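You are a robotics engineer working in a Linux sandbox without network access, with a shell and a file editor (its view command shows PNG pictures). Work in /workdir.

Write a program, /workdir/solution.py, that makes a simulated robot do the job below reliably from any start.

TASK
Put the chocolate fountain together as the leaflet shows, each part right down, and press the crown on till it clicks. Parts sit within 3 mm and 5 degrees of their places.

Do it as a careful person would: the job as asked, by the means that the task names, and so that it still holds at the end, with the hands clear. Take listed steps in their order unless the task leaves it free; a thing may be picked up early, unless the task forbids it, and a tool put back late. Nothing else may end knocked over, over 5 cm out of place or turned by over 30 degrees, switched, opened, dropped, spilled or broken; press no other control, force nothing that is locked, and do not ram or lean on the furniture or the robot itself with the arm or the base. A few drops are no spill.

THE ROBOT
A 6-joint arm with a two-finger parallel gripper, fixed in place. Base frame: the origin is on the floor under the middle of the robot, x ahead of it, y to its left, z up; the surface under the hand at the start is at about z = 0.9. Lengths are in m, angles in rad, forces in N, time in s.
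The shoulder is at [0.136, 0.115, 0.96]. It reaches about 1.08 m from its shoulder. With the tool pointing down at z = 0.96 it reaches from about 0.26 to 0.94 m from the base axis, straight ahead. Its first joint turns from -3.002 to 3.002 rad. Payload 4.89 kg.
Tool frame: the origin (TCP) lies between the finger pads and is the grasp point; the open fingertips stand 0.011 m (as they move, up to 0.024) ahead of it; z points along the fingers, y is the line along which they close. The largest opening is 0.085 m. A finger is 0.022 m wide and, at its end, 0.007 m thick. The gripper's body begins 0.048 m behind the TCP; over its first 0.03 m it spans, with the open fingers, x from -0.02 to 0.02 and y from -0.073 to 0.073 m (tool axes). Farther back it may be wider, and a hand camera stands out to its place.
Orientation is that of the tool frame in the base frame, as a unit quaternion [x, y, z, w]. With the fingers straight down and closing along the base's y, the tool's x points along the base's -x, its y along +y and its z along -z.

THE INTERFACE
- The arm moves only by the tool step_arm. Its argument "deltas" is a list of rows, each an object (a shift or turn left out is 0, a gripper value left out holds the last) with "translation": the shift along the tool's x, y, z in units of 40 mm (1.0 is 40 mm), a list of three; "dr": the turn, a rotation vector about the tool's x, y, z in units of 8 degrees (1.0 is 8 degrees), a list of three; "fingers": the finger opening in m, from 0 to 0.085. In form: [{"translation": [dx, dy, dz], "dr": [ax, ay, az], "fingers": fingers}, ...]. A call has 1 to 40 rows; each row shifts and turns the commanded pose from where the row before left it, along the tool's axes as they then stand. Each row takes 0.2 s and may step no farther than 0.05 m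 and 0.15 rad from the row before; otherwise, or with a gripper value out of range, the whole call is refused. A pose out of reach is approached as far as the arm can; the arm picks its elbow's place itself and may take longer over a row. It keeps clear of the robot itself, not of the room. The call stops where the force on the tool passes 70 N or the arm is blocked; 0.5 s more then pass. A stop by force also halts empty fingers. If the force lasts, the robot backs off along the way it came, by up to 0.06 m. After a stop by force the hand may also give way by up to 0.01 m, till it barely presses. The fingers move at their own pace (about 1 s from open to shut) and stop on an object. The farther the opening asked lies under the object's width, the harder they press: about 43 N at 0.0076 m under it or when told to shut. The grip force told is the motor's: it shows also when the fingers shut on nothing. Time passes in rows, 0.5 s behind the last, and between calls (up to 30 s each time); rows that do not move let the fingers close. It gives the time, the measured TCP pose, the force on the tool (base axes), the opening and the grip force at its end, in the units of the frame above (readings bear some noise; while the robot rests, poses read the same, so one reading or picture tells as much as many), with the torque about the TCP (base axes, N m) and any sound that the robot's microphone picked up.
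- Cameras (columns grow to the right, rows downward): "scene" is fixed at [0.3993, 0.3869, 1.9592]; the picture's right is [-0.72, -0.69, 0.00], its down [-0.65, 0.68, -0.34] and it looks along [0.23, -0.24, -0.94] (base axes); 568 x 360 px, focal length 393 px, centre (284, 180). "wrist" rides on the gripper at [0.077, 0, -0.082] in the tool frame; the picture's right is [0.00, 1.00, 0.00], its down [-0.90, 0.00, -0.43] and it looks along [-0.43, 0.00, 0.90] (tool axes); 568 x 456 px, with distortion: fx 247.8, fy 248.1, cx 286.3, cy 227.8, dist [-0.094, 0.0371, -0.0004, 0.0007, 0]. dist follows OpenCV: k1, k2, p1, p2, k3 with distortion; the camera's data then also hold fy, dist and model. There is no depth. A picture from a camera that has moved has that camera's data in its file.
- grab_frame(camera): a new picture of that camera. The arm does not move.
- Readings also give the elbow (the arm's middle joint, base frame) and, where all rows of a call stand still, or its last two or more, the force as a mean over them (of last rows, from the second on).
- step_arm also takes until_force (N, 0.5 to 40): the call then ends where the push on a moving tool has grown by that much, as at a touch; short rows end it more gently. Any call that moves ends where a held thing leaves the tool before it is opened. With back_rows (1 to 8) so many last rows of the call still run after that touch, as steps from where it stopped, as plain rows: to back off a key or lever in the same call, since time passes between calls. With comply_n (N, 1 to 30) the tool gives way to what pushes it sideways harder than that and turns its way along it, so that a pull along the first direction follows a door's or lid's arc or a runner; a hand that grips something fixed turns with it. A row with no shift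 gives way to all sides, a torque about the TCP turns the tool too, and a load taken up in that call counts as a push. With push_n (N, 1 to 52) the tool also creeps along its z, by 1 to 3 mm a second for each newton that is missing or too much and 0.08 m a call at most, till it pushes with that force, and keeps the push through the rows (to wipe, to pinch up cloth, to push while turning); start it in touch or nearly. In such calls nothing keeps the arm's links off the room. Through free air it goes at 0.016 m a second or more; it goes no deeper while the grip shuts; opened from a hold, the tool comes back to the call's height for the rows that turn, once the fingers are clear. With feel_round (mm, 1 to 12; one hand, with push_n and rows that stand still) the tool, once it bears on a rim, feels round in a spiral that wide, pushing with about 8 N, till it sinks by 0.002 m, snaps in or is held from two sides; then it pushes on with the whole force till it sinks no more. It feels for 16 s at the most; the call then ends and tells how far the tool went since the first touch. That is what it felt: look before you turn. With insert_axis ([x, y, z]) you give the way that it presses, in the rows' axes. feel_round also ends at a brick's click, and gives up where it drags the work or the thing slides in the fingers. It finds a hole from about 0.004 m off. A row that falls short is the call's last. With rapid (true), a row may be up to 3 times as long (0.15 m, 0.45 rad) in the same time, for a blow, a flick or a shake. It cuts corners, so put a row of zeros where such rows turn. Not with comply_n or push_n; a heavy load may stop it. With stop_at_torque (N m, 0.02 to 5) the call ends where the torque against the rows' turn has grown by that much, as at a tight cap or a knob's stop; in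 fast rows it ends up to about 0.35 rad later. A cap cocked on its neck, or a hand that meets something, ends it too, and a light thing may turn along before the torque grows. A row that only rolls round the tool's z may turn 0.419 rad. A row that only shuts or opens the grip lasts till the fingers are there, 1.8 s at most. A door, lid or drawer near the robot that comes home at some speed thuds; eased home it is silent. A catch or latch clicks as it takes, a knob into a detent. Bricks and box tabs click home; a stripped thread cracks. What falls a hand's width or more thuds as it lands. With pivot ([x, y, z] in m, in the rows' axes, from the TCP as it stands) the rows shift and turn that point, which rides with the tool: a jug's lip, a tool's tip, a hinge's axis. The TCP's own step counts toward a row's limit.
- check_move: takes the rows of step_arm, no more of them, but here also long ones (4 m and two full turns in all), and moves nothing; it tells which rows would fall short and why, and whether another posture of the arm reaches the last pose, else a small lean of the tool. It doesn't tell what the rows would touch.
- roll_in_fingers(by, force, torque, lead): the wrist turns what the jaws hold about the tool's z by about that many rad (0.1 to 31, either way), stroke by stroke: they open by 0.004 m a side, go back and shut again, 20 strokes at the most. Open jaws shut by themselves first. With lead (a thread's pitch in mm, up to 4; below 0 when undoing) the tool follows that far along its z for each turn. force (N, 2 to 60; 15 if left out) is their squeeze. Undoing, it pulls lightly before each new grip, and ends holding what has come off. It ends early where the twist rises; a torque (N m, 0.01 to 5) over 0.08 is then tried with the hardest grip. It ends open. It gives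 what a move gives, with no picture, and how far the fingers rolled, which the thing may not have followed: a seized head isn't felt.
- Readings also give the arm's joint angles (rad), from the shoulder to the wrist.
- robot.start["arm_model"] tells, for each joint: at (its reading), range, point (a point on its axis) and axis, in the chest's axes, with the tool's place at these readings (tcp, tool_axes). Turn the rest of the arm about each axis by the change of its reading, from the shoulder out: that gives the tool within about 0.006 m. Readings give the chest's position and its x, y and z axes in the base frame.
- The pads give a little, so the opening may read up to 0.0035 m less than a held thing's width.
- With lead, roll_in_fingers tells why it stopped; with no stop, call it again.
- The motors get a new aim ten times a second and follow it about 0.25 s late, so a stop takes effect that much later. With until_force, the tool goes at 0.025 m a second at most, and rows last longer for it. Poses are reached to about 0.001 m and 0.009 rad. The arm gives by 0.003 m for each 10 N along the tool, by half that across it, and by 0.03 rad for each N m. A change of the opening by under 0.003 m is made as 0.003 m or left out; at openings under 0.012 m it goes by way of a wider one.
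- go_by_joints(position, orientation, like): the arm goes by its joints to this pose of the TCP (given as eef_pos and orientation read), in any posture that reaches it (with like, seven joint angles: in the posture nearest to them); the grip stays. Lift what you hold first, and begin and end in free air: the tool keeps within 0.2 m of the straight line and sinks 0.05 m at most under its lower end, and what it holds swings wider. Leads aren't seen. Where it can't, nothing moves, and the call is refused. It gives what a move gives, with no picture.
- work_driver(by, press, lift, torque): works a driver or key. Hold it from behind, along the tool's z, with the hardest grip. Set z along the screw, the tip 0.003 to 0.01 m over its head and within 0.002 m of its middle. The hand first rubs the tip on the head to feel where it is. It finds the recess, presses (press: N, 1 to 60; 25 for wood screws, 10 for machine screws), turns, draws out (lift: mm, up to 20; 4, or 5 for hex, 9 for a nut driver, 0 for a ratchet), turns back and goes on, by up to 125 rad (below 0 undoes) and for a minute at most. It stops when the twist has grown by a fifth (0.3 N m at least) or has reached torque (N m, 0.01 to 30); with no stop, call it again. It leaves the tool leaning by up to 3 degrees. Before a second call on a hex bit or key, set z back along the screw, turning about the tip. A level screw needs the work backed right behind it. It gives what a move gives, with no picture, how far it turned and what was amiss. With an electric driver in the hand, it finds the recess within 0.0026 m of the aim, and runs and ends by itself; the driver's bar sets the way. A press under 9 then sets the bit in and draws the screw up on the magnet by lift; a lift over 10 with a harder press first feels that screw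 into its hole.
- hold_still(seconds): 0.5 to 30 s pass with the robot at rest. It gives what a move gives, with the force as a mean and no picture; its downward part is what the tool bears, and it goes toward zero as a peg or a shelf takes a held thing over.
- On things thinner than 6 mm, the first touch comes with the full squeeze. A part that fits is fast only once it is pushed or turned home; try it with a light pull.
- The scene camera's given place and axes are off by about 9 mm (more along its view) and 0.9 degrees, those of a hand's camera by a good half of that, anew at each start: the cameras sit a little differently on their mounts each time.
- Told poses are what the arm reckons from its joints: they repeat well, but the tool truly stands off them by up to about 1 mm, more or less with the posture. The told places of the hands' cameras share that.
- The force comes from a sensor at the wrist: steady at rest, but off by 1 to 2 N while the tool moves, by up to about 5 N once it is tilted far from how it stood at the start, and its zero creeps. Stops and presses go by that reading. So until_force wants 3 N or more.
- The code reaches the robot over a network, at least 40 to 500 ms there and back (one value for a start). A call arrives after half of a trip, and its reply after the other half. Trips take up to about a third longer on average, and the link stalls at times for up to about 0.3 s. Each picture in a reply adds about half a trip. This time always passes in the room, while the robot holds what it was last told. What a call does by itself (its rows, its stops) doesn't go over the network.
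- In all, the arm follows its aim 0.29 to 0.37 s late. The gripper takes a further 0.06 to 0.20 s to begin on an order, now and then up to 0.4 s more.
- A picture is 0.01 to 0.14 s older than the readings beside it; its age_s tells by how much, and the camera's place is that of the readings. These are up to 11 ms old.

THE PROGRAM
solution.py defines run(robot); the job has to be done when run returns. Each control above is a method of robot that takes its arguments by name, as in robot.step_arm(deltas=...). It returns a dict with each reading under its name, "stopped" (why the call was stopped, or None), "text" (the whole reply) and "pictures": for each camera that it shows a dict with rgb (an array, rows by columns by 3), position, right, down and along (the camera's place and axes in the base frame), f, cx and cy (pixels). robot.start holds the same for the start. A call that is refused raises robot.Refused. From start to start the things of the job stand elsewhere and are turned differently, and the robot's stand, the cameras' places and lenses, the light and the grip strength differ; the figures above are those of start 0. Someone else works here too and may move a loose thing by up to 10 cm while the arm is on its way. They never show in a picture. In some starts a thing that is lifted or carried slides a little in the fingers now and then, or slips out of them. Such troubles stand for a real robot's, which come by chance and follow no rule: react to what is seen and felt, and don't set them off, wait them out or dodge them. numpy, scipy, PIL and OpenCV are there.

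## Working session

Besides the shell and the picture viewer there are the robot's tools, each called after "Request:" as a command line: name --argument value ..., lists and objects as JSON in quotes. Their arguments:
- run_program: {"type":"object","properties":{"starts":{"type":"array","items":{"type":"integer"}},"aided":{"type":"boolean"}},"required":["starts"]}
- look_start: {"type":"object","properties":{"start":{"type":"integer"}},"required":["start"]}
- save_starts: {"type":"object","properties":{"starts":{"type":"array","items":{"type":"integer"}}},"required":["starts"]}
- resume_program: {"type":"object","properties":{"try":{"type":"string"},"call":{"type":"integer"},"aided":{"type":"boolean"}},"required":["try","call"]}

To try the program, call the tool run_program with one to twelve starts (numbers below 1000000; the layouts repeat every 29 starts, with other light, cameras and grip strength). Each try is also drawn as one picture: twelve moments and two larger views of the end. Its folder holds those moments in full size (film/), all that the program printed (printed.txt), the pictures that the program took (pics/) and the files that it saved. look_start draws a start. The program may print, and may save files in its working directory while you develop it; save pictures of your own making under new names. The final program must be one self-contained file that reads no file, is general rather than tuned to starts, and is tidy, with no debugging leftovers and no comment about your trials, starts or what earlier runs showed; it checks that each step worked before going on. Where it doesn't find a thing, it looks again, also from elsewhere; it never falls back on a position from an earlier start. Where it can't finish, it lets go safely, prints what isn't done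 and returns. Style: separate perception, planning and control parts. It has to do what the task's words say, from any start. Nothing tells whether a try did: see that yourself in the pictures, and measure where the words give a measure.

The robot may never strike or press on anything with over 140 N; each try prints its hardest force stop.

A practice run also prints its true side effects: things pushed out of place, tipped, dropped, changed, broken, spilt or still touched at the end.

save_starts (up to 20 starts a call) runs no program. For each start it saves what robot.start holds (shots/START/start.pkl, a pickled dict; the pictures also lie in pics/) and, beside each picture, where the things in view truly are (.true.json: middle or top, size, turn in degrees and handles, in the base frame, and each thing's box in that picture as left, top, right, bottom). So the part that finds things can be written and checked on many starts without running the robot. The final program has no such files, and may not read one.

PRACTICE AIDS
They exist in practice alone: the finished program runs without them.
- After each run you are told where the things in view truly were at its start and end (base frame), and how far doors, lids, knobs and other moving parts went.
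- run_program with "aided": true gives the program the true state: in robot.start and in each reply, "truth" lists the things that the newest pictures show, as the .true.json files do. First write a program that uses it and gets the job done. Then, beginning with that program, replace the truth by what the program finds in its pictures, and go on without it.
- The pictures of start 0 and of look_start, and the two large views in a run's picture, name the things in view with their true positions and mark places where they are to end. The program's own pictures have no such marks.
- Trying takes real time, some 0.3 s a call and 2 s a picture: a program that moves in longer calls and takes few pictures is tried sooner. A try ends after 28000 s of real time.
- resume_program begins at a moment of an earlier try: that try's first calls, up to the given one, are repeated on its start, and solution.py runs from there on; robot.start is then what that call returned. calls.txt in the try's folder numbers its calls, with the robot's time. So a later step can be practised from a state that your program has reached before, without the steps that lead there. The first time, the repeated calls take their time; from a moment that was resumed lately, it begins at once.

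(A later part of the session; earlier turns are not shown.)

Request:
run_program --starts '[58,59,61,63,64,66,68,69]' --aided true

```text
start 58: the program ran to its end; ended at 485 s after 246 calls; force stops 0; side effects: none; picture: runs/025_start58/film.png
truly, at the start (base frame, m): fountain base middle [0.659, 0.139, 0.958], turned -18.0 degrees; fountain basin middle [0.81, 0.512, 0.925], turned 8.0 degrees; auger middle [0.829, 0.0, 0.984], turned -90.0 degrees; lower tower middle [0.761, 0.005, 0.953], turned 84.0 degrees; upper tower middle [0.846, 0.268, 0.957], turned 32.0 degrees; large tier middle [0.829, -0.135, 0.925], turned -90.0 degrees; medium tier middle [0.653, -0.168, 0.924], turned 95.0 degrees; small tier middle [0.626, -0.022, 0.922], turned 158.0 degrees; fountain crown middle [0.593, 0.515, 0.917], turned -55.0 degrees
truly, at the end (base frame, m): fountain base middle [0.659, 0.139, 0.958], turned -18.0 degrees; fountain basin middle [0.659, 0.138, 0.995], turned -22.0 degrees; upper tower middle [0.658, 0.138, 1.106], turned 31.0 degrees; large tier middle [0.658, 0.139, 1.031], turned -75.0 degrees; medium tier middle [0.658, 0.138, 1.076], turned 75.0 degrees; small tier middle [0.657, 0.138, 1.117], turned 158.0 degrees; fountain crown middle [0.658, 0.138, 1.156], turned -94.0 degrees
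truly, parts that move: salad spinner lid turns from 0 (shut) to 100 (open) degrees: -0 at the start, -0 to -0 on the way, -0 at the end; spinner basket turns from 0 (shut) to 360 (open) degrees: 0 at the start, 0 to 0 on the way, 0 at the end; salad spinner crank turns from 0 (shut) to 360 (open) degrees: 0 at the start, 0 to 0 on the way, 0 at the end
The fountain is put together and its crown has clicked.

start 59: the program ran to its end; ended at 512 s after 249 calls; force stops 0; side effects: none; picture: runs/025_start59/film.png
truly, at the start (base frame, m): fountain base middle [0.699, 0.154, 0.958], turned -78.0 degrees; fountain basin middle [0.734, 0.476, 0.925], turned -178.0 degrees; auger middle [0.785, 0.02, 0.984], turned -90.0 degrees; lower tower middle [0.585, 0.0, 0.953], turned 148.0 degrees; upper tower middle [0.836, 0.256, 0.957], turned -156.0 degrees; large tier middle [0.785, -0.115, 0.925], turned -90.0 degrees; medium tier middle [0.632, -0.13, 0.924], turned -132.0 degrees; small tier middle [0.546, 0.257, 0.921], turned -79.0 degrees; fountain crown middle [0.549, 0.537, 0.917], turned -79.0 degrees; blue draining board middle [0.715, 0.17, 0.912], turned -90.0 degrees
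truly, at the end (base frame, m): fountain base middle [0.699, 0.154, 0.958], turned -78.0 degrees; fountain basin middle [0.699, 0.154, 0.995], turned 167.0 degrees; auger middle [0.699, 0.154, 1.066], turned -75.0 degrees; upper tower middle [0.7, 0.154, 1.106], turned -127.0 degrees; large tier middle [0.7, 0.154, 1.031], turned -75.0 degrees; medium tier middle [0.699, 0.154, 1.076], turned -162.0 degrees; small tier middle [0.7, 0.153, 1.117], turned -109.0 degrees; fountain crown middle [0.7, 0.154, 1.156], turned -163.0 degrees; blue draining board middle [0.715, 0.17, 0.912], turned -90.0 degrees
truly, parts that move: salad spinner lid turns from 0 (shut) to 100 (open) degrees: -0 at the start, -0 to -0 on the way, -0 at the end; spinner basket turns from 0 (shut) to 360 (open) degrees: 0 at the start, 0 to 0 on the way, 0 at the end; salad spinner crank turns from 0 (shut) to 360 (open) degrees: 0 at the start, 0 to 0 on the way, 0 at the end
The fountain is put together and its crown has clicked.

start 61: the program ran to its end; ended at 503 s after 245 calls; force stops 0; side effects: none; picture: runs/025_start61/film.png
truly, at the start (base frame, m): fountain base middle [0.724, 0.236, 0.958], turned 82.0 degrees; fountain basin middle [0.78, 0.583, 0.925], turned 5.0 degrees; auger middle [0.785, 0.12, 0.984], turned -90.0 degrees; lower tower middle [0.711, 0.097, 0.953], turned 7.0 degrees; upper tower middle [0.581, 0.526, 0.957], turned 95.0 degrees; large tier middle [0.769, -0.069, 0.925], turned -89.0 degrees; medium tier middle [0.592, -0.022, 0.924], turned 75.0 degrees; small tier middle [0.615, 0.41, 0.922], turned -90.0 degrees; fountain crown middle [0.596, 0.608, 0.919], turned -119.0 degrees; blue draining board middle [0.715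, 0.27, 0.912], turned -90.0 degrees
truly, at the end (base frame, m): fountain base middle [0.724, 0.236, 0.958], turned 82.0 degrees; fountain basin middle [0.723, 0.236, 0.995], turned -10.0 degrees; auger middle [0.724, 0.236, 1.066], turned -74.0 degrees; upper tower middle [0.722, 0.236, 1.106], turned 65.0 degrees; large tier middle [0.723, 0.235, 1.031], turned -59.0 degrees; medium tier middle [0.722, 0.236, 1.076], turned 29.0 degrees; small tier middle [0.722, 0.235, 1.117], turned -106.0 degrees; fountain crown middle [0.722, 0.236, 1.156], turned -149.0 degrees; blue draining board middle [0.715, 0.27, 0.912], turned -90.0 degrees
truly, parts that move: salad spinner lid turns from 0 (shut) to 100 (open) degrees: -0 at the start, -0 to -0 on the way, -0 at the end; salad spinner crank turns from 0 (shut) to 360 (open) degrees: 0 at the start, 0 to 0 on the way, 0 at the end; spinner basket turns from 0 (shut) to 360 (open) degrees: 0 at the start, 0 to 0 on the way, 0 at the end
The fountain is put together and its crown has clicked.

start 63: the program ran to its end; ended at 576 s after 270 calls; force stops 0; side effects: none; picture: runs/025_start63/film.png
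truly, at the start (base frame, m): fountain base middle [0.609, 0.281, 0.955], turned 176.0 degrees; fountain basin middle [0.81, 0.54, 0.925], turned -90.0 degrees; auger middle [0.835, 0.12, 0.984], turned -90.0 degrees; lower tower middle [0.898, 0.225, 0.953], turned 87.0 degrees; upper tower middle [0.813, 0.307, 0.957], turned 67.0 degrees; large tier middle [0.827, 0.006, 0.925], turned 83.0 degrees; medium tier middle [0.593, -0.039, 0.923], turned 12.0 degrees; small tier middle [0.624, 0.114, 0.922], turned 100.0 degrees; fountain crown middle [0.663, 0.643, 0.919], turned 107.0 degrees
truly, at the end (base frame, m): fountain base middle [0.669, 0.281, 0.958], turned 176.0 degrees; fountain basin middle [0.669, 0.281, 0.995], turned -90.0 degrees; auger middle [0.669, 0.281, 1.066], turned -74.0 degrees; lower tower middle [0.669, 0.281, 1.026], turned 102.0 degrees; upper tower middle [0.669, 0.282, 1.106], turned 67.0 degrees; large tier middle [0.669, 0.281, 1.031], turned 112.0 degrees; medium tier middle [0.669, 0.282, 1.076], turned -4.0 degrees; small tier middle [0.669, 0.282, 1.117], turned 85.0 degrees; fountain crown middle [0.669, 0.282, 1.156], turned 91.0 degrees
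truly, parts that move: salad spinner lid turns from 0 (shut) to 100 (open) degrees: -0 at the start, -0 to -0 on the way, -0 at the end; salad spinner crank turns from 0 (shut) to 360 (open) degrees: 0 at the start, 0 to 0 on the way, 0 at the end; spinner basket turns from 0 (shut) to 360 (open) degrees: 0 at the start, 0 to 0 on the way, 0 at the end
The fountain is put together and its crown has clicked.

start 64: the program ran to its end; ended at 833 s after 345 calls; force stops 0; side effects: none; picture: runs/025_start64/film.png
truly, at the start (base frame, m): fountain base middle [0.847, 0.219, 0.958], turned -15.0 degrees; fountain basin middle [0.851, 0.476, 0.925], turned 14.0 degrees; auger middle [0.885, 0.02, 0.984], turned -90.0 degrees; lower tower middle [0.794, 0.001, 0.953], turned 12.0 degrees; upper tower middle [0.672, 0.42, 0.957], turned -144.0 degrees; large tier middle [0.885, -0.115, 0.925], turned -90.0 degrees; medium tier middle [0.735, -0.138, 0.924], turned 171.0 degrees; small tier middle [0.674, 0.308, 0.922], turned -115.0 degrees; fountain crown middle [0.68, 0.532, 0.919], turned 165.0 degrees
truly, at the end (base frame, m): fountain base middle [0.847, 0.219, 0.958], turned -15.0 degrees; fountain basin middle [0.847, 0.219, 0.995], turned -1.0 degrees; upper tower middle [0.847, 0.219, 1.106], turned 155.0 degrees; large tier middle [0.847, 0.219, 1.031], turned -84.0 degrees; medium tier middle [0.847, 0.219, 1.076], turned -171.0 degrees; small tier middle [0.847, 0.219, 1.117], turned -145.0 degrees; fountain crown middle [0.847, 0.219, 1.156], turned -179.0 degrees
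truly, parts that move: salad spinner lid turns from 0 (shut) to 100 (open) degrees: -0 at the start, -0 to -0 on the way, -0 at the end; spinner basket turns from 0 (shut) to 360 (open) degrees: 0 at the start, 0 to 0 on the way, 0 at the end; salad spinner crank turns from 0 (shut) to 360 (open) degrees: 0 at the start, 0 to 0 on the way, 0 at the end
[call 109 heard: thud]
Trouble: stopped in row 9: the held thing left the tool; the commanded @109
[call 247 heard: thud]
Trouble: stopped in row 7: the held thing left the tool; the commanded @247
gone: crown
The fountain is put together and its crown has clicked.

start 66: the program ran to its end; ended at 571 s after 251 calls; force stops 0; side effects: none; picture: runs/025_start66/film.png
truly, at the start (base frame, m): fountain base middle [0.758, 0.276, 0.958], turned -99.0 degrees; fountain basin middle [0.744, 0.605, 0.925], turned -173.0 degrees; auger middle [0.785, 0.07, 0.984], turned -90.0 degrees; lower tower middle [0.49, 0.084, 0.925], turned -98.0 degrees; upper tower middle [0.83, 0.436, 0.957], turned -3.0 degrees; large tier middle [0.785, -0.065, 0.925], turned -90.0 degrees; medium tier middle [0.611, -0.049, 0.924], turned 47.0 degrees; small tier middle [0.572, 0.335, 0.922], turned -121.0 degrees; fountain crown middle [0.606, 0.618, 0.917], turned 9.0 degrees
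truly, at the end (base frame, m): fountain base middle [0.758, 0.276, 0.958], turned -99.0 degrees; fountain basin middle [0.757, 0.276, 0.995], turned 171.0 degrees; upper tower middle [0.756, 0.276, 1.106], turned -18.0 degrees; large tier middle [0.757, 0.276, 1.031], turned -75.0 degrees; medium tier middle [0.756, 0.276, 1.076], turned -13.0 degrees; small tier middle [0.755, 0.276, 1.117], turned -151.0 degrees; fountain crown middle [0.756, 0.276, 1.156], turned -19.0 degrees
truly, parts that move: salad spinner lid turns from 0 (shut) to 100 (open) degrees: -0 at the start, -0 to -0 on the way, -0 at the end; spinner basket turns from 0 (shut) to 360 (open) degrees: 0 at the start, 0 to 0 on the way, 0 at the end; salad spinner crank turns from 0 (shut) to 360 (open) degrees: 0 at the start, 0 to 0 on the way, 0 at the end
The fountain is put together and its crown has clicked.

start 68: the program ran to its end; ended at 737 s after 313 calls; force stops 0; side effects: none; picture: runs/025_start68/film.png
truly, at the start (base frame, m): fountain base middle [0.73, 0.16, 0.958], turned 167.0 degrees; fountain basin middle [0.86, 0.44, 0.925], turned -90.0 degrees; auger middle [0.885, 0.02, 0.984], turned -90.0 degrees; lower tower middle [0.889, 0.267, 0.953], turned 109.0 degrees; upper tower middle [0.727, 0.393, 0.957], turned 16.0 degrees; large tier middle [0.83, -0.101, 0.925], turned -33.0 degrees; medium tier middle [0.648, -0.101, 0.923], turned -2.0 degrees; small tier middle [0.715, 0.31, 0.922], turned -90.0 degrees; fountain crown middle [0.728, 0.515, 0.919], turned 175.0 degrees
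truly, at the end (base frame, m): fountain base middle [0.73, 0.16, 0.958], turned 167.0 degrees; fountain basin middle [0.73, 0.16, 0.995], turned -90.0 degrees; auger middle [0.73, 0.16, 1.066], turned -89.0 degrees; lower tower middle [0.731, 0.16, 1.026], turned 108.0 degrees; upper tower middle [0.73, 0.16, 1.106], turned 6.0 degrees; large tier middle [0.731, 0.161, 1.031], turned -18.0 degrees; medium tier middle [0.73, 0.16, 1.076], turned -19.0 degrees; small tier middle [0.73, 0.161, 1.117], turned -105.0 degrees; fountain crown middle [0.73, 0.16, 1.156], turned -13.0 degrees
truly, parts that move: salad spinner lid turns from 0 (shut) to 100 (open) degrees: -0 at the start, -0 to -0 on the way, -0 at the end; spinner basket turns from 0 (shut) to 360 (open) degrees: 0 at the start, 0 to 0 on the way, 0 at the end; salad spinner crank turns from 0 (shut) to 360 (open) degrees: 0 at the start, 0 to 0 on the way, 0 at the end
Trouble: stopped in row 6: the held thing left the tool; the commanded @211
gone: crown
The fountain is put together and its crown has clicked.

start 69: the program ran to its end; ended at 540 s after 274 calls; force stops 0; side effects: none; picture: runs/025_start69/film.png
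truly, at the start (base frame, m): fountain base middle [0.834, 0.234, 0.958], turned -73.0 degrees; fountain basin middle [0.86, 0.54, 0.925], turned -90.0 degrees; auger middle [0.885, 0.12, 0.984], turned -90.0 degrees; lower tower middle [0.687, 0.127, 0.953], turned -180.0 degrees; upper tower middle [0.705, 0.51, 0.957], turned -90.0 degrees; large tier middle [0.799, -0.102, 0.925], turned -4.0 degrees; medium tier middle [0.649, 0.004, 0.923], turned 165.0 degrees; small tier middle [0.695, 0.412, 0.922], turned 26.0 degrees; fountain crown middle [0.68, 0.615, 0.919], turned -54.0 degrees
truly, at the end (base frame, m): fountain base middle [0.834, 0.234, 0.958], turned -73.0 degrees; fountain basin middle [0.834, 0.234, 0.995], turned -105.0 degrees; lower tower middle [0.834, 0.233, 1.026], turned 165.0 degrees; upper tower middle [0.833, 0.233, 1.106], turned -120.0 degrees; large tier middle [0.834, 0.234, 1.031], turned 25.0 degrees; medium tier middle [0.833, 0.233, 1.076], turned 131.0 degrees; small tier middle [0.833, 0.233, 1.117], turned -4.0 degrees; fountain crown middle [0.833, 0.233, 1.156], turned -85.0 degrees
truly, parts that move: salad spinner lid turns from 0 (shut) to 100 (open) degrees: -0 at the start, -0 to -0 on the way, -0 at the end; spinner basket turns from 0 (shut) to 360 (open) degrees: 0 at the start, 0 to 0 on the way, 0 at the end; salad spinner crank turns from 0 (shut) to 360 (open) degrees: 0 at the start, 0 to 0 on the way, 0 at the end
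Trouble: the basin has been moved. @23
The fountain is put together and its crown has clicked.
```

```bash
cd /workdir && ls && cat build.sh && wc -l src/*.py && ls tries 2>/dev/null | tail -20
```

```text
build.sh
dev
lib0.py
pics
runs
shots
solution.py
src
start0
tmp
#!/bin/bash
cd /workdir
if [ "$1" = final ]; then cat src/*.py | grep -v '# dbg$' > solution.py; else cat src/*.py dev/harness.py $1 > solution.py; fi
python3 -m py_compile solution.py && rm -rf __pycache__
  279 src/10_models.py
  507 src/20_perception.py
  508 src/30_planning.py
  101 src/40_control.py
  567 src/50_task.py
 1962 total
```

```bash
cd /workdir && cat src/10_models.py
```

```text
"""Assemble the chocolate fountain as its leaflet shows.

Every part is a body of revolution.  Its outline is fitted to the edges in the wrist
camera's pictures, grips and paths are planned against a model of the arm, and each
part is lowered onto its place by sight and by feel.  Lengths are in m unless told.
"""
from dataclasses import dataclass, field, replace
from itertools import product

import cv2
import numpy as np
from scipy import ndimage
from scipy.spatial.transform import Rotation

MM = 1e-3
DEG = np.pi / 180
UP = np.array([0.0, 0.0, 1.0])
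COUNTER_Z = 0.9
MAT_Z = COUNTER_Z + 8 * MM


class Trouble(Exception):
    """A step did not go as planned."""
    weight = 1


class DeadEnd(Trouble):
    """A trouble that a further try is unlikely to mend."""
    weight = 5


# ======================================================================== geometry

def norm(v):
    return np.linalg.norm(v, axis=-1)


def unit(v):
    return v / np.maximum(norm(v), 1e-12)[..., None]


def turn(rotvec):
    return Rotation.from_rotvec(rotvec).as_matrix()


def rotvec_of(matrix):
    return Rotation.from_matrix(matrix).as_rotvec()


def angle_between(a, b):
    return np.arctan2(norm(np.cross(a, b)), np.dot(a, b))


def shortest_turn(a, b):
    """The smallest rotation that takes direction a to direction b."""
    across = np.cross(a, b)
    if norm(across) < 1e-9:
        across = np.cross(a, np.eye(3)[np.argmin(np.abs(a))])
    return turn(unit(across) * angle_between(a, b))


def heading(azimuth):
    return np.array([np.cos(azimuth), np.sin(azimuth), 0.0])


def across(vector, axis):
    """The part of a vector that lies across an axis."""
    return vector - np.dot(vector, axis) * axis


@dataclass(frozen=True)
class Pose:
    """A place p and axes R (as columns)."""
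    p: np.ndarray
    R: np.ndarray

    def shifted(self, by):
        return Pose(self.p + by, self.R)


def tool_axes(azimuth, lean):
    """Fingers down with the camera facing `azimuth`, then leant that way by `lean`.

    A negative lean brings the camera over the grasp point, a positive one lowers it.
    """
    return turn(azimuth * UP) @ turn([0, -lean, 0]) @ np.diag([-1.0, 1.0, -1.0])


# ======================================================================== the parts

class Shape:
    """A body of revolution: a closed profile of (radius, height[, mark]) in mm.

    Corners and flanks show in a picture where they form an outline.  Marks: 'c' is a
    crease that shows from any side, 'x' a corner and 'f' a flank that is of no use.
    """

    def __init__(self, name, profile, rests=(0,)):
        self.name = name
        self.corners = np.array([p[:2] for p in profile], float) * MM
        self.marks = [p[2] if len(p) > 2 else "" for p in profile]
        self.runs = np.roll(self.corners, -1, axis=0) - self.corners
        self.normals = unit(self.runs)[:, ::-1] * [1, -1]
        self.radius, self.height = self.corners.max(axis=0)
        self.rests = [tilt * DEG for tilt in rests]
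        solid = np.zeros((800, 440), np.uint8)
        cv2.fillPoly(solid, [np.int32((self.corners / MM + [0, 110]) * 16)], 1, shift=3)
        self._distance = ((ndimage.distance_transform_edt(1 - solid)
                           - ndimage.distance_transform_edt(solid)) * 0.5 * MM)

    def distance(self, radius, height):
        """How far points lie from the surface; far points read too near."""
        row = np.clip(np.rint((height / MM + 110) * 2), 0, 799).astype(int)
        col = np.clip(np.rint(radius / MM * 2), 0, 439).astype(int)
        return self._distance[row, col]

    def depth_under_middle(self, tilt):
        """How far the lowest point lies under the middle, at a tilt."""
        radius, height = self.corners.T
        return np.max(radius * np.sin(tilt) - (height - self.height / 2) * np.cos(tilt))

    def hides(self, points, eye):
        """Which points (own axes) this shape hides from the eye."""
        length = norm(eye - points)[:, None]
        ray = (eye - points) / length
        rise = np.where(np.abs(self.runs[:, 1]) < 1e-6, 1e-6, self.runs[:, 1])
        slope = self.runs[:, 0] / rise
        above = points[:, 2:] - self.corners[:, 1]
        r0, r1 = self.corners[:, 0] + slope * above, slope * ray[:, 2:]
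        a = (ray[:, :2] ** 2).sum(1, keepdims=True) - r1 ** 2
        b = (ray[:, :2] * points[:, :2]).sum(1, keepdims=True) - r0 * r1
        c = (points[:, :2] ** 2).sum(1, keepdims=True) - r0 ** 2
        meets = b * b > a * c
        root = np.sqrt(np.maximum(b * b - a * c, 0))
        hidden = np.zeros(len(points), bool)
        for sign in (-1, 1):
            t = (-b + sign * root) / np.where(np.abs(a) < 1e-12, 1e-12, a)
            share = (above + t * ray[:, 2:]) / rise
            hidden |= (meets & (t > 0.8 * MM) & (t < length) & (share >= 0) & (share <= 1)).any(1)
        return hidden

    def edges(self, eye, spacing):
        """Points on the edges that the eye sees and their tangents, in own axes."""
        far, bearing = np.hypot(eye[0], eye[1]), np.arctan2(eye[1], eye[0])
        found = []
        for i, ((radius, height), mark) in enumerate(zip(self.corners, self.marks)):
            before, after = self.normals[i - 1], self.normals[i]
            if radius > 0 and "x" not in mark:
                t = np.linspace(0, 2 * np.pi, max(12, int(2 * np.pi * radius / spacing)), False)
                faces = [n[0] * (far * np.cos(t) - radius) + n[1] * (eye[2] - height) > 0
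                         for n in (before, after)]
                convex = before[0] * after[1] > before[1] * after[0]
                t = t[(faces[0] != faces[1]) & convex | faces[0] & faces[1] & ("c" in mark)]
                out = np.stack([np.cos(t + bearing), np.sin(t + bearing), 0 * t], 1)
                normal = unit(before + after)
                found.append((out * radius + height * UP, out[:, [1, 0, 2]] * [-1, 1, 0],
                              out * normal[0] + normal[1] * UP))
            run = self.runs[i]
            if norm(run) > 2.5 * MM and after[0] > 1e-3 and "f" not in mark:
                cosine = (radius * after[0] - after[1] * (eye[2] - height)) / (after[0] * far + 1e-12)
                if abs(cosine) < 1:
                    count = max(1, int(norm(run) / spacing))
                    along = self.corners[i] + (np.arange(count)[:, None] + 0.5) / count * run
                    for side in (-1, 1):
                        plane = np.array([heading(bearing + side * np.arccos(cosine)), UP])
                        found.append((along @ plane, np.tile(unit(run) @ plane, (count, 1)),
                                      np.tile(after @ plane, (count, 1))))
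        points, tangents, normals = (np.concatenate(x) for x in zip(*found))
        seen = ~self.hides(points + normals * 0.1 * MM, eye)
        return points[seen], tangents[seen]


def tier_shape(name, radius, height, bore):
    """A dome under a collar that is 12 mm long and 3 mm thick."""
    collar, dome = bore + 3, height - 11
    arc = [(collar + (radius - collar) * np.cos(t), dome * np.sin(t))
           for t in np.array([12, 30, 50, 70]) * DEG]
    return Shape(name, [(radius - 2, 0, "x"), (radius, 0, "c"), *arc, (collar, dome, "c"),
                        (collar, height - 1.2), (collar - 1.2, height, "x"),
                        (bore, height, "c"), (bore, dome - 1)], rests=(0, 10, 180))


BASE = Shape("base", [
    (0, 0), (67, 0), (70, 5), (69.3, 16), (65, 38), (58, 66), (54, 70, "c"), (16, 70, "c"),
    (16, 79.5), (13.7, 82), (3.3, 82, "x"), (3.3, 99.7), (2, 101), (0, 101)])
BASIN = Shape("basin", [
    (16.5, 0), (64.5, 0), (87, 32.6), (87, 35, "c"), (84, 35, "x"), (62, 3, "x"), (19.5, 3, "c"),
    (19.5, 16.6), (18.3, 18, "x"), (16.5, 18, "c")], rests=(0, 8))
AUGER = Shape("auger", [
    (0, 0), (8.5, 0), (8.5, 22), (4, 27, "xf"), (4, 28, "xf"), (9.7, 28, "xf"), (9.7, 135, "x"),
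    (4, 135, "x"), (4, 152, "c"), (0, 152)], rests=(0, 90))
LOWER_TOWER = Shape("lower tower", [
    (20, 0), (23, 0), (23, 52.6, "x"), (26, 52.6), (26, 55, "c"), (23, 55, "x"), (23, 88.6),
    (21.8, 90, "x"), (20, 90, "c")], rests=(0, 90, 180))
UPPER_TOWER = Shape("upper tower", [
    (12.5, 0), (18.3, 0), (19.5, 1.2), (19.5, 14, "x"), (23, 14, "c"), (23, 22, "c"), (19, 22, "x"),
    (19, 60.8), (17.8, 62, "x"), (16, 62, "x"), (16, 96.8), (14.8, 98, "x"), (12.5, 98, "c")],
    rests=(0, 95, 180))
LARGE_TIER = tier_shape("large tier", 64, 35, 23.5)
MEDIUM_TIER = tier_shape("medium tier", 52, 32, 19.5)
SMALL_TIER = tier_shape("small tier", 40, 29, 16.5)
CROWN = Shape("crown", [
    (16.5, 0), (19.3, 0), (19.3, 11, "x"), (26, 22, "c"), (23, 22, "c"), (12.5, 13, "c"),
    (12.5, 10), (16.5, 10, "x")], rests=(0, 20, 180, 74))
PEG = Shape("peg", [(0, 0), (4, 0), (4, 18), (0, 18)])     # on the mat, for the auger to stand on
SHAPES = (BASE, BASIN, LARGE_TIER, MEDIUM_TIER, SMALL_TIER, LOWER_TOWER, UPPER_TOWER, CROWN, AUGER)


@dataclass(frozen=True)
class Body:
    """A shape at a place: the middle of its foot and its axis.

    These are in the base frame, or in the tool's frame for a body that is held.
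    """
    shape: Shape
    foot: np.ndarray
    axis: np.ndarray
    held: bool = False

    def at(self, height):
        return self.foot + height * self.axis

    @property
    def middle(self):
        return self.at(self.shape.height / 2)

    @property
    def top(self):
        return self.at(self.shape.height)

    @property
    def tilt(self):
        return angle_between(self.axis, UP)

    @property
    def lies(self):
        return 45 * DEG < self.tilt < 135 * DEG

    @property
    def flipped(self):
        return replace(self, foot=self.top, axis=-self.axis)

    def shifted(self, by):
        return replace(self, foot=self.foot + by)

    def in_room(self, tool):
        if not self.held:
            return self
        return Body(self.shape, tool.p + tool.R @ self.foot, tool.R @ self.axis)

    def in_hand(self, tool):
        return Body(self.shape, (self.foot - tool.p) @ tool.R, self.axis @ tool.R, held=True)

    def distance(self, points):
        offset = points - self.foot
        height = offset @ self.axis
        radius = np.sqrt(np.maximum((offset ** 2).sum(-1) - height ** 2, 0))
        return self.shape.distance(radius, height)


# ======================================================================== the hand

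def fingertip(opening):
    """How far the fingertips stand ahead of the TCP; they advance as they close."""
    link = 57 * MM
    return 11 * MM + link * (np.sqrt(1 - (opening / 2 / link - 0.103) ** 2) - 0.767)


def hand_prisms(opening):
    """Convex blocks that cover the gripper: (half width in x, outline in y and z), in mm."""
    y, z = opening / 2 / MM, fingertip(opening) / MM
    blocks = [(11, [(y, z), (y + 7.5, z), (y + 7.5, z - 38), (y, z - 38)]),
              (9, [(y + 7, z - 4), (y + 13, z - 6), (y + 17, z - 40), (y + 7, z - 40)]),
              (15, [(y + 3, z - 38), (y + 27, z - 35), (y + 34, z - 46), (y + 3, z - 50)]),
              (20, [(y + 1, z - 46), (y + 30, z - 46), (70, -66), (6, -80)]),
              (22, [(0, -48), (38, -48), (38, -80), (0, -80)]),
              (38, [(0, -68), (34, -68), (34, -85), (0, -85)])]
    return [np.array([(x, side * a, b) for x in (-half, half) for a, b in outline]) * MM
            for half, outline in blocks for side in (-1, 1)]
```

```bash
cd /workdir && cat src/20_perception.py
```

```text
# ======================================================================== perception

class Mount:
    """How the wrist camera truly sits: a shift and a turn in its own axes."""

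    def __init__(self):
        self.error = np.zeros(6)
        self.spread = np.array([6 * MM] * 3 + [0.7 * DEG] * 3)


class View:
    """A picture with its camera, and the hand as it stood."""

    def __init__(self, picture, mount, tool=None, opening=None):
        self.mount, self.tool = mount, tool
        self.told = Pose(np.array(picture["position"], float), Rotation.from_matrix(
            np.array([picture[k] for k in ("right", "down", "along")]).T).as_matrix())
        self.focal = np.array([picture["f"], picture.get("fy", picture["f"])])
        self.centre = np.array([picture["cx"], picture["cy"]])
        self.lens = picture.get("dist", np.zeros(5))
        self.image = cv2.GaussianBlur(np.float32(picture["rgb"]), (0, 0), 0.6)
        self.opening = opening
        self.update()
        gx, gy = (cv2.Sobel(self.image, cv2.CV_32F, *d, scale=1 / 8) for d in ((1, 0), (0, 1)))
        xx, yy, xy = ((a * b).mean(2) for a, b in ((gx, gx), (gy, gy), (gx, gy)))
        self.grain = np.sqrt(np.percentile(xx + yy, 25))
        self.sharp = np.dstack([xx - yy, 2 * xy]) / (xx + yy + 4 + 9 * self.grain ** 2)[..., None]
        self.broad = cv2.GaussianBlur(self.sharp, (0, 0), 1.2)
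        self.busy = ndimage.maximum_filter(np.sqrt(xx + yy), 15) > 8 + 2 * self.grain
        self.grey = ndimage.maximum_filter(self.image.min(2) > 0.75 * self.image.max(2), 7)
        self.white = cv2.GaussianBlur(self.image.min(2), (0, 0), 1.0)

    def update(self):
        """Apply the mount's error, and blank out the gripper."""
        error = self.mount.error
        self.eye = self.told.p + self.told.R @ error[:3]
        self.axes = self.told.R @ turn(error[3:])
        blocked = np.zeros(self.image.shape[:2], np.uint8)
        if self.tool is not None:
            for prism in hand_prisms(self.opening):
                corners = np.clip(self.project(self.tool.p + prism @ self.tool.R.T), -4000, 4000)
                cv2.fillConvexPoly(blocked, cv2.convexHull(np.int32(np.rint(corners))), 1)
        blocked[[0, -1]] = blocked[:, [0, -1]] = 1
        self.free = cv2.dilate(blocked, np.ones((7, 7), np.uint8)) == 0

    def project(self, points):
        local = (points - self.eye) @ self.axes
        depth = np.maximum(local[..., 2], 5 * MM)
        x, y = local[..., 0] / depth, local[..., 1] / depth
        k1, k2, p1, p2 = self.lens[:4]
        r2 = np.minimum(x * x + y * y, 3)
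        gain = 1 + k1 * r2 + k2 * r2 * r2
        return np.stack([x * gain + 2 * p1 * x * y + p2 * (r2 + 2 * x * x),
                         y * gain + p1 * (r2 + 2 * y * y) + 2 * p2 * x * y], -1) * self.focal + self.centre

    def pixels(self, uv):
        """Row and column indices, kept inside the picture."""
        rows, cols = self.free.shape
        return (np.clip(np.rint(uv[..., 1]), 0, rows - 1).astype(int),
                np.clip(np.rint(uv[..., 0]), 0, cols - 1).astype(int))

    @staticmethod
    def sample(image, uv):
        uv = np.float32(uv)
        return cv2.remap(image, uv[..., 0], uv[..., 1], cv2.INTER_CUBIC, borderMode=cv2.BORDER_REPLICATE)


@dataclass
class Outline:
    """A body's edge points in a view."""
    points: np.ndarray      # base frame
    uv: np.ndarray          # in the picture
    normal: np.ndarray      # across the edge, in the picture
    gain: np.ndarray        # pixels along the normal for a shift of the point


def outline(view, body, others=(), spacing=3.0, cropped=True):
    """The edge points of a body that a view shows, about `spacing` pixels apart."""
    body = body.in_room(view.tool)
    axes = shortest_turn(UP, body.axis)
    step = spacing * norm(view.eye - body.middle) / view.focal[0]
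    points, tangents = body.shape.edges((view.eye - body.foot) @ axes, step)
    points, tangents = body.foot + points @ axes.T, tangents @ axes.T
    uv = view.project(points)
    slope = np.stack([view.project(points + 1e-5 * e) - uv for e in np.eye(3)], -1) / 1e-5
    along = np.einsum("nij,nj->ni", slope, tangents)
    normal = unit(along)[:, ::-1] * [1, -1]
    keep = norm(along) * step > 0.25 * spacing
    if cropped:
        keep &= view.free[view.pixels(uv)]
    for other in others:
        other = other.in_room(view.tool)
        if other.shape is not body.shape and keep.any() and _may_hide(other, body, view.eye):
            axes = shortest_turn(UP, other.axis)
            keep &= ~other.shape.hides((points - other.foot) @ axes, (view.eye - other.foot) @ axes)
    return Outline(points[keep], uv[keep], normal[keep], np.einsum("ni,nij->nj", normal, slope)[keep])


def _may_hide(other, body, eye):
    sizes = [np.arcsin(min(1.0, np.hypot(b.shape.radius, b.shape.height / 2) / norm(b.middle - eye)))
             for b in (other, body)]
    return angle_between(other.middle - eye, body.middle - eye) < sum(sizes)


def find_edges(view, edge, reach):
    """How far along its normal each point's edge lies, and how much that counts."""
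    steps = np.arange(-reach - 4, reach + 4.01, 0.5)
    line = edge.uv[:, None] + steps[:, None] * edge.normal[:, None]
    tangent = edge.normal[:, None, ::-1] * [1, -1]
    profile = sum(view.sample(view.image, line + k * tangent) for k in (-1, 0, 1)) / 3
    slope = profile[:, 2:] - profile[:, :-2]
    strength = norm(slope) / np.sqrt(3)
    crisp = strength - norm(ndimage.uniform_filter1d(slope, 13, axis=1)) / np.sqrt(3)
    strength, crisp = strength[:, 6:-6], crisp[:, 7:-7]
    steps = steps[6:-6]
    left, here, right = strength[:, :-2], strength[:, 1:-1], strength[:, 2:]
    merit = np.where((here >= right) & (here > left),
                     np.sqrt(np.maximum(crisp, 0)) * np.exp(-(steps[2:-2] / reach) ** 2), 0)
    index = np.arange(len(merit)), merit.argmax(1)
    left, here, right = left[index], here[index], right[index]
    offset = steps[2:-2][index[1]] + 0.25 * (left - right) / np.minimum(left - 2 * here + right, -1e-6)
    weight = np.clip((crisp[index] - 1 - 2 * view.grain) / 12, 0, 1) * (merit[index] > 0)
    return np.where(weight > 0, offset, 0), weight


def _robust(weight, offset, reach):
    """Weights for a least-squares fit that count far edges less."""
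    return weight / (1 + (4 * offset / reach) ** 2) / (0.5 * reach) ** 2


def _doubled(normal):
    """A direction with its angle doubled, so that its sign does not count."""
    return np.stack([normal[:, 0] ** 2 - normal[:, 1] ** 2, 2 * normal[:, 0] * normal[:, 1]], 1)


def _tally(edge, directions, free):
    """How well the picture's edge directions at an outline's points agree with it: (sums, counts).

    One straight edge is not enough: the points that run the rarer way have to agree as well.
    """
    normals = _doubled(edge.normal)
    agreement, counts = (directions * normals).sum(-1) * free, free.sum(-1)
    rare = normals @ normals.sum(0) < 0
    ceiling = 0.25 + (agreement[..., rare].sum(-1) + 1) / (free[..., rare].sum(-1) + 2)
    return np.minimum(agreement.sum(-1), ceiling * counts), counts


def _streak(view, feet, axis):
    """How much whiter than both its sides the middle line of augers is: (sums, counts)."""
    line = feet[:, None] + np.linspace(0.05, 0.95, 20)[:, None] * AUGER.height * axis
    aside = unit(np.cross(line - view.eye, axis)) * 1.5 * AUGER.radius
    middle, left, right = (view.pixels(view.project(line + k * aside)) for k in (0, -1, 1))
    step = view.white[middle] - np.maximum(view.white[left], view.white[right])
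    return (np.clip(step / 25, -1, 1) * view.free[middle]).sum(1), view.free[middle].sum(1)


def joint_support(bodies, views, others=()):
    """How well the pictures bear out some bodies: about 0 for not at all, up to 1."""
    total, count = 0.0, 0
    for view, body in product(views, bodies):
        edge = outline(view, body, [*bodies, *others])
        if len(edge.uv):
            sums, counts = _tally(edge, view.sample(view.sharp, edge.uv[None])[0], np.ones(len(edge.uv)))
            total, count = total + sums, count + counts
        if body.shape is AUGER and len(bodies) == 1:
            placed = body.in_room(view.tool)
            sums, counts = _streak(view, placed.foot[None], placed.axis)
            total, count = total + sums[0], count + counts[0]
    return total / (count + 12)


def support(body, views, others=()):
    return joint_support([body], views, others)


@dataclass
class Guess:
    """A body with how far its point at height `pivot`, and its axis, may be off."""
    body: Body
    shift: object = 5 * MM
    tilt: object = 5 * DEG
    pivot: float = 0.0


def fit(guesses, views, others=(), reaches=(4, 3, 2, 2, 1.5), calibrate=False):
    """Move the bodies, and the camera's mount if asked, till their edges lie on the pictures'."""
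    bodies = [guess.body for guess in guesses]
    mount, size = views[0].mount, 5 * len(bodies) + 6
    for reach in reaches:
        normal_matrix, pull = np.zeros((size, size)), np.zeros(size)

        def add(columns, jacobian, wanted, weight):
            normal_matrix[np.ix_(columns, columns)] += jacobian.T @ (jacobian * weight[:, None])
            pull[columns] += jacobian.T @ (weight * wanted)

        mount_columns = np.arange(size - 6, size)
        add(mount_columns, np.eye(6), -mount.error * calibrate,
            1 / (mount.spread * (1 if calibrate else 1e-5)) ** 2)
        sideways = [shortest_turn(UP, body.axis)[:, :2] for body in bodies]
        for i, (guess, body) in enumerate(zip(guesses, bodies)):
            own = 5 * i + np.arange(5)
            add(own[:3], np.eye(3), guess.body.at(guess.pivot) - body.at(guess.pivot),
                np.ones(3) / np.square(guess.shift))
            add(own[3:], sideways[i], guess.body.axis - body.axis, np.ones(3) / np.square(guess.tilt))
            for view in views:
                edge = outline(view, body, [*bodies, *others])
                if not len(edge.uv):
                    continue
                offset, weight = find_edges(view, edge, reach)
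                frame = view.tool.R if body.held else np.eye(3)
                moment = np.cross(edge.points - body.in_room(view.tool).at(guess.pivot), edge.gain)
                jacobian = np.hstack([
                    edge.gain @ frame, moment @ frame @ np.cross(body.axis, sideways[i].T).T,
                    -edge.gain @ view.told.R, -np.cross(edge.points - view.eye, edge.gain) @ view.axes])
                add(np.r_[own, mount_columns], jacobian, offset, _robust(weight, offset, reach))
        step = np.linalg.solve(normal_matrix, pull)
        for i, (guess, body) in enumerate(zip(guesses, bodies)):
            axis = unit(body.axis + sideways[i] @ step[5 * i + 3:5 * i + 5])
            foot = body.at(guess.pivot) + step[5 * i:5 * i + 3] - guess.pivot * axis
            bodies[i] = replace(body, foot=foot, axis=axis)
        if calibrate:
            mount.error = mount.error + step[-6:]
            for view in views:
                view.update()
    return bodies


def calibrate(base, views):
    """Find the camera's mount from views of the base from many sides; gives the base."""
    mount, best = views[0].mount, (-1.0, None, None)
    for offset in sorted(product((0, -7 * MM, 7 * MM), repeat=3), key=np.count_nonzero):
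        mount.error = np.r_[offset, 0, 0, 0]
        for view in views:
            view.update()
        start = Guess(base.shifted(views[0].told.R @ offset), 10 * MM, pivot=BASE.height / 2)
        found, = fit([start], views, reaches=(10, 8, 6, 6, 4, 4, 3, 2, 2, 1.5), calibrate=True)
        best = max(best, (support(found, views), found, mount.error), key=lambda item: item[0])
        if best[0] > 0.8:
            break
    mount.error = best[2]
    for view in views:
        view.update()
    return best[1]


# ------------------------------------------------------------------------ finding things

SURE, PLAUSIBLE = 0.55, 0.42    # support


@dataclass(frozen=True)
class Mat:
    """The draining mat; its x points away from the robot, across its short side."""
    centre: np.ndarray
    azimuth: float
    half = np.array([0.16, 0.39])

    @property
    def axes(self):
        return turn(self.azimuth * UP)[:2, :2]

    def local(self, points):
        return (points[..., :2] - self.centre) @ self.axes

    def point(self, x, y, z=MAT_Z):
        return np.append(self.centre + self.axes @ [x, y], z)

    def inset(self, points):
        """How far inside the edge points lie."""
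        return (self.half - np.abs(self.local(points))).min(-1)


def resting(body, mat, shift=4 * MM):
    """The guess for a loose body: it stands flat if it is on end and well on the mat."""
    half, axis = body.shape.height / 2, UP * np.sign(body.axis[2])
    level = 2 * DEG if body.shape is BASE else 12 * DEG     # the base may have a foot off the mat
    if (angle_between(body.axis, axis) < level and mat.inset(body.middle) > 12 * MM
            and abs(body.middle[2] - half - MAT_Z) < 5 * MM):
        flat = Body(body.shape, np.append(body.middle[:2], MAT_Z + half) - half * axis, axis)
        return Guess(flat, np.array([shift, shift, 0.2 * MM]), (1 if body.shape is AUGER else 0.1) * DEG)
    return Guess(body, shift, 5 * DEG, body.shape.height / 2)


def _plan_grid(z, pitch):
    """Points all over the counter within the arm's reach."""
    x, y = np.meshgrid(np.arange(0.25, 1.15, pitch), np.arange(-0.9, 1.0, pitch), indexing="ij")
    return np.dstack([x, y, np.full_like(x, z)])


def _mean_over(views, points, value):
    """For each point, the mean of value(view, pixels) over the views that show it."""
    total, seen = np.zeros(points.shape[:-1]), np.zeros(points.shape[:-1])
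    for view in views:
        index = view.pixels(view.project(points))
        free = view.free[index] & ((points - view.eye) @ view.axes[:, 2] > 0)
        total += free * value(view, index)
        seen += free
    return total / np.maximum(seen, 1)


def _blueness(view, index):
    red, green, blue = np.moveaxis(view.image[index] + 1, -1, 0)
    return np.clip(np.log(blue / red), 0, 0.3) / 0.3 * (green > 1.04 * red) * (blue > 0.95 * green) * (blue > 45)


def _redness(view, index):
    red, green, blue = np.moveaxis(view.image[index] + 1, -1, 0)
    return (red > 1.9 * green) & (blue > 0.62 * green) & (red > 60)


def find_mat(views, pitch=4 * MM):
    """Where a rectangle of the mat's size covers the most blue, or None."""
    grid = _plan_grid(MAT_Z, pitch)
    blue = np.float32(_mean_over(views, grid, _blueness))
    offsets = np.moveaxis(np.mgrid[-110:111, -110:111], 0, -1) * pitch
    best = (0.25, None)
    for azimuth in np.arange(-15, 15.1, 0.5) * DEG:
        inside = np.float32(np.clip(Mat(np.zeros(2), azimuth).inset(offsets) / pitch + 0.5, 0, 1))
        cover = cv2.filter2D(blue, -1, inside / inside.sum(), borderType=cv2.BORDER_CONSTANT)
        if cover.max() > best[0]:
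            best = (cover.max(), Mat(grid[cover > cover.max() - 5e-4][:, :2].mean(0), azimuth))
    return best[1]


def red_spots(views, mat):
    """Places round the largest red patch near the mat, where the base may stand."""
    grid = _plan_grid(MAT_Z + 0.06, 4 * MM)
    near = (mat.inset(grid) > -0.2) & (mat.local(grid)[..., 0] < mat.half[0])
    red = ndimage.gaussian_filter(_mean_over(views, grid, _redness) * near, 9)
    peak = grid[np.unravel_index(np.argmax(red), red.shape)]
    return grid[(norm(grid - peak) < 0.07) & (red.max() > 0.25)][:, :2]


def busy_spots(views, mat, known, margin):
    """Places on and round the mat with edges near them that no known body explains."""
    spots = _plan_grid(MAT_Z + 0.015, 4 * MM).reshape(-1, 3)
    (x, y), (deep, wide) = mat.local(spots).T, mat.half
    spots = spots[(x > -deep - margin - 0.1) & (x < deep + 0.02) & (np.abs(y) < wide + margin)]
    for body in known:
        if body.tilt < 45 * DEG:
            spots = spots[norm(spots[:, :2] - body.middle[:2]) > min(body.shape.radius, BASE.radius)]
        else:
            spots = spots[body.distance(spots) > 8 * MM]
    return spots[_mean_over(views, spots, lambda view, index: view.busy[index]) > 0.45][:, :2]


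def _shifted_evidence(view, edge, shifts):
    """How well an outline lies on the picture's edges at each of many shifts: (sums, counts)."""
    index = view.pixels(view.project(edge.points + shifts[:, None]))
    return _tally(edge, view.broad[index], view.free[index])


def _evidence(view, shape, axis, feet):
    """A quick, coarse support for a shape at many places close together: (sums, counts)."""
    if shape is AUGER:
        return _streak(view, feet, axis)
    sample = Body(shape, feet.mean(0), axis)
    edge = outline(view, sample, spacing=4 + shape.radius / 0.015, cropped=False)
    return _shifted_evidence(view, edge, feet - sample.foot)


def _scan(shape, axis, spots, views, mat, keep):
    """The best few places for a shape that rests with its axis one way: (score, body)."""
    floor = np.interp(mat.inset(spots), [-0.01, 0.01], [COUNTER_Z, MAT_Z])
    feet = np.c_[spots, floor + shape.depth_under_middle(angle_between(axis, UP))] - axis * shape.height / 2
    _, tiles = np.unique(np.floor(spots / 0.07) @ [1, 1000], return_inverse=True)
    total, count = np.zeros(len(spots)), np.zeros(len(spots))
    for tile, view in product(range(tiles.max() + 1), views):
        members = np.flatnonzero(tiles == tile)
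        if view.free[view.pixels(view.project(feet[members] + axis * shape.height / 2))].any():
            sums, counts = _evidence(view, shape, axis, feet[members])
            total[members] += sums
            count[members] += counts
    score, best = total / (count + 15), []
    for _ in range(keep):
        i = np.argmax(score)
        best.append((score[i], Body(shape, feet[i], axis)))
        score[norm(spots - spots[i]) < 0.015] = -1
    return best


def detect(shape, tilts, spots, views, mat, known):
    """Search the spots for a shape that rests at one of the tilts; gives (support, body)."""
    best = (0.0, None)
    for tilt in tilts:
        ways = max(1, int(np.sin(tilt) * np.pi * max(shape.height, 2 * shape.radius) / (6 * MM)))
        places = spots
        if ways > 1:
            middles = np.c_[spots, np.full(len(spots), MAT_Z + 0.015)]
            places = spots[_mean_over(views, middles, lambda view, index: view.grey[index]) > 0.45]
        if not len(places):
            continue
        axes = [np.sin(tilt) * heading(2 * np.pi * k / ways) + np.cos(tilt) * UP for k in range(ways)]
        hits = [hit for axis in axes for hit in _scan(shape, axis, places, views, mat, 4 if ways == 1 else 3)]
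        for _, body in sorted(hits, key=lambda hit: -hit[0])[:10]:
            body, = fit([Guess(body, 6 * MM, 8 * DEG, shape.height / 2)], views, known, (4, 3, 3, 2, 2, 1.5))
            if abs(body.middle[2] - shape.depth_under_middle(body.tilt) - MAT_Z + 4 * MM) < 12 * MM:
                best = max(best, (support(body, views, known), body), key=lambda hit: hit[0])
        if best[0] > SURE:
            break
    return best


def find_parts(shapes, views, mat, known, margin):
    """What is found of some shapes, first of those that stand: a list of (support, body)."""
    found = {}
    for standing, shape in product((True, False), shapes):
        if shape not in found:
            others = [*known, *(body for _, body in found.values())]
            score, body = detect(shape, shape.rests[:1] if standing else shape.rests,
                                 busy_spots(views, mat, others, margin), views, mat, others)
            print('     detect', shape.name, standing, round(score, 2))  # dbg
            if score > (SURE if standing else PLAUSIBLE):
                found[shape] = score, body
    return list(found.values())


def _likeliest(shape, axes, points, pivot, views, frame):
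    """The ten best bodies with one of the axes and their pivot at one of the points of a frame."""
    hits = []
    for axis in axes:
        feet = points - pivot * axis
        sums, counts = np.sum([_evidence(view, shape, frame.R @ axis, frame.p + feet @ frame.R.T)
                               for view in views], axis=0)
        score = sums / (counts + 15)
        hits += [(score[i], Body(shape, feet[i], axis)) for i in np.argsort(-score)[:2]]
    return [body for _, body in sorted(hits, key=lambda hit: -hit[0])[:10]]


def find_in_hand(held, pivot, view, others):
    """Where a part is between the pads, in which it may have slid and turned: (support, body)."""
    side = np.cross([0, 1, 0], held.axis)
    slides = np.array([a * held.axis + b * side for a, b in product(np.arange(-32, 9, 2), np.arange(-9, 10))]) * MM
    points = held.at(pivot) + slides[slides @ held.axis > pivot - held.shape.height - 8 * MM]
    axes = [turn([0, tilt, 0]) @ held.axis for tilt in np.arange(-20 * DEG, 20 * DEG, 1.2 * MM / max(pivot, 30 * MM))]
    hits = []
    for body in [held, *_likeliest(held.shape, axes, points, pivot, [view], view.tool)]:
        leeway = np.array([1.5, 0.5, 1.5])
        found, = fit([Guess(replace(body, held=True), leeway * MM, leeway * DEG, pivot)],
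                     [view], others, (3, 2, 2, 1.5, 1.5))
        hits.append((support(found, [view], others), found))
    best = max(hits, key=lambda hit: hit[0])
    return hits[0] if hits[0][0] > 0.88 * best[0] else best


def find_askew(near, rise, views, others):
    """Where a part is that may hang or lean, up to `rise` over a body: (support, body)."""
    pivot = near.shape.height / 2
    points = near.middle + np.array(list(product((-3, 0, 3), (-3, 0, 3), np.arange(0, rise / MM, 2.5)))) * MM
    axes = [shortest_turn(UP, near.axis) @ turn(tilt * heading(azimuth)) @ UP for tilt in np.arange(0, 31, 6) * DEG
            for azimuth in np.linspace(0, 2 * np.pi, 1 + int(tilt / DEG), False)]
    starts = _likeliest(near.shape, axes, points, pivot, views, Pose(np.zeros(3), np.eye(3)))
    bodies = [fit([Guess(body, 4 * MM, 5 * DEG, pivot)], views, others)[0] for body in [near, *starts]]
    return max(((support(body, views, others), body) for body in bodies), key=lambda hit: hit[0])


def find_near(near, views, mat, others):
    """Where exactly a loose part is that rests about like a body: (support, body)."""
    body, = fit([resting(near, mat)], views, others, (6, 4, 3, 2, 2, 1.5))
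    score = support(body, views, others)
    if score < SURE + 0.08 and len(views) > 1:
        askew = find_askew(near, 15 * MM, views, others)
        if askew[0] > max(SURE, score + 0.1):
            return askew
    return score, body


def find_stack(stack, views, others, span, pitch):
    """The stack, which may have been shifted sideways by up to `span`: (support, bodies)."""
    def settled(shift):
        for reach in (3, 2, 1.5, 1.5):
            bodies = [body.shifted(shift) for body in stack]
            normal_matrix, pull = np.eye(2) / (3 * MM) ** 2, np.zeros(2)
            for view, body in product(views, bodies):
                edge = outline(view, body, [*bodies, *others])
                if len(edge.uv):
                    offset, weight = find_edges(view, edge, reach)
                    weight = _robust(weight, offset, reach)
                    normal_matrix += edge.gain[:, :2].T @ (edge.gain[:, :2] * weight[:, None])
                    pull += edge.gain[:, :2].T @ (weight * offset)
            shift = shift + np.append(np.linalg.solve(normal_matrix, pull), 0)
        bodies = [body.shifted(shift) for body in stack]
        return joint_support(bodies, views, others) - 0.1 * norm(shift) / span, bodies

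    shifts = np.array([(x, y, 0) for x, y in product(np.arange(-span, span + pitch / 2, pitch), repeat=2)])
    score = np.zeros(len(shifts))
    for view, body in product(views, stack):
        edge = outline(view, body, [*stack, *others])
        score += np.concatenate([_shifted_evidence(view, edge, some)[0] for some in np.array_split(shifts, 16)])
    peaks = [np.zeros(3)]
    for _ in range(3):
        peaks.append(shifts[np.argmax(score)])
        score[norm(shifts - peaks[-1]) < 2.5 * pitch] = -np.inf
    return max(map(settled, peaks), key=lambda hit: hit[0])


def is_gone(body, views, others):
    """Whether views that should show most of a body show nothing of it."""
    views = [view for view in views if len(outline(view, body, others).uv)
             > max(30, 0.7 * len(outline(view, body, cropped=False).uv))]
    if not views:
        return False
    body, = fit([Guess(body, 2 * MM, 2 * DEG, body.shape.height / 2)], views, others)
    print('     seen', body.shape.name, round(support(body, views, others), 2))  # dbg
    return support(body, views, others) < 0.3
```

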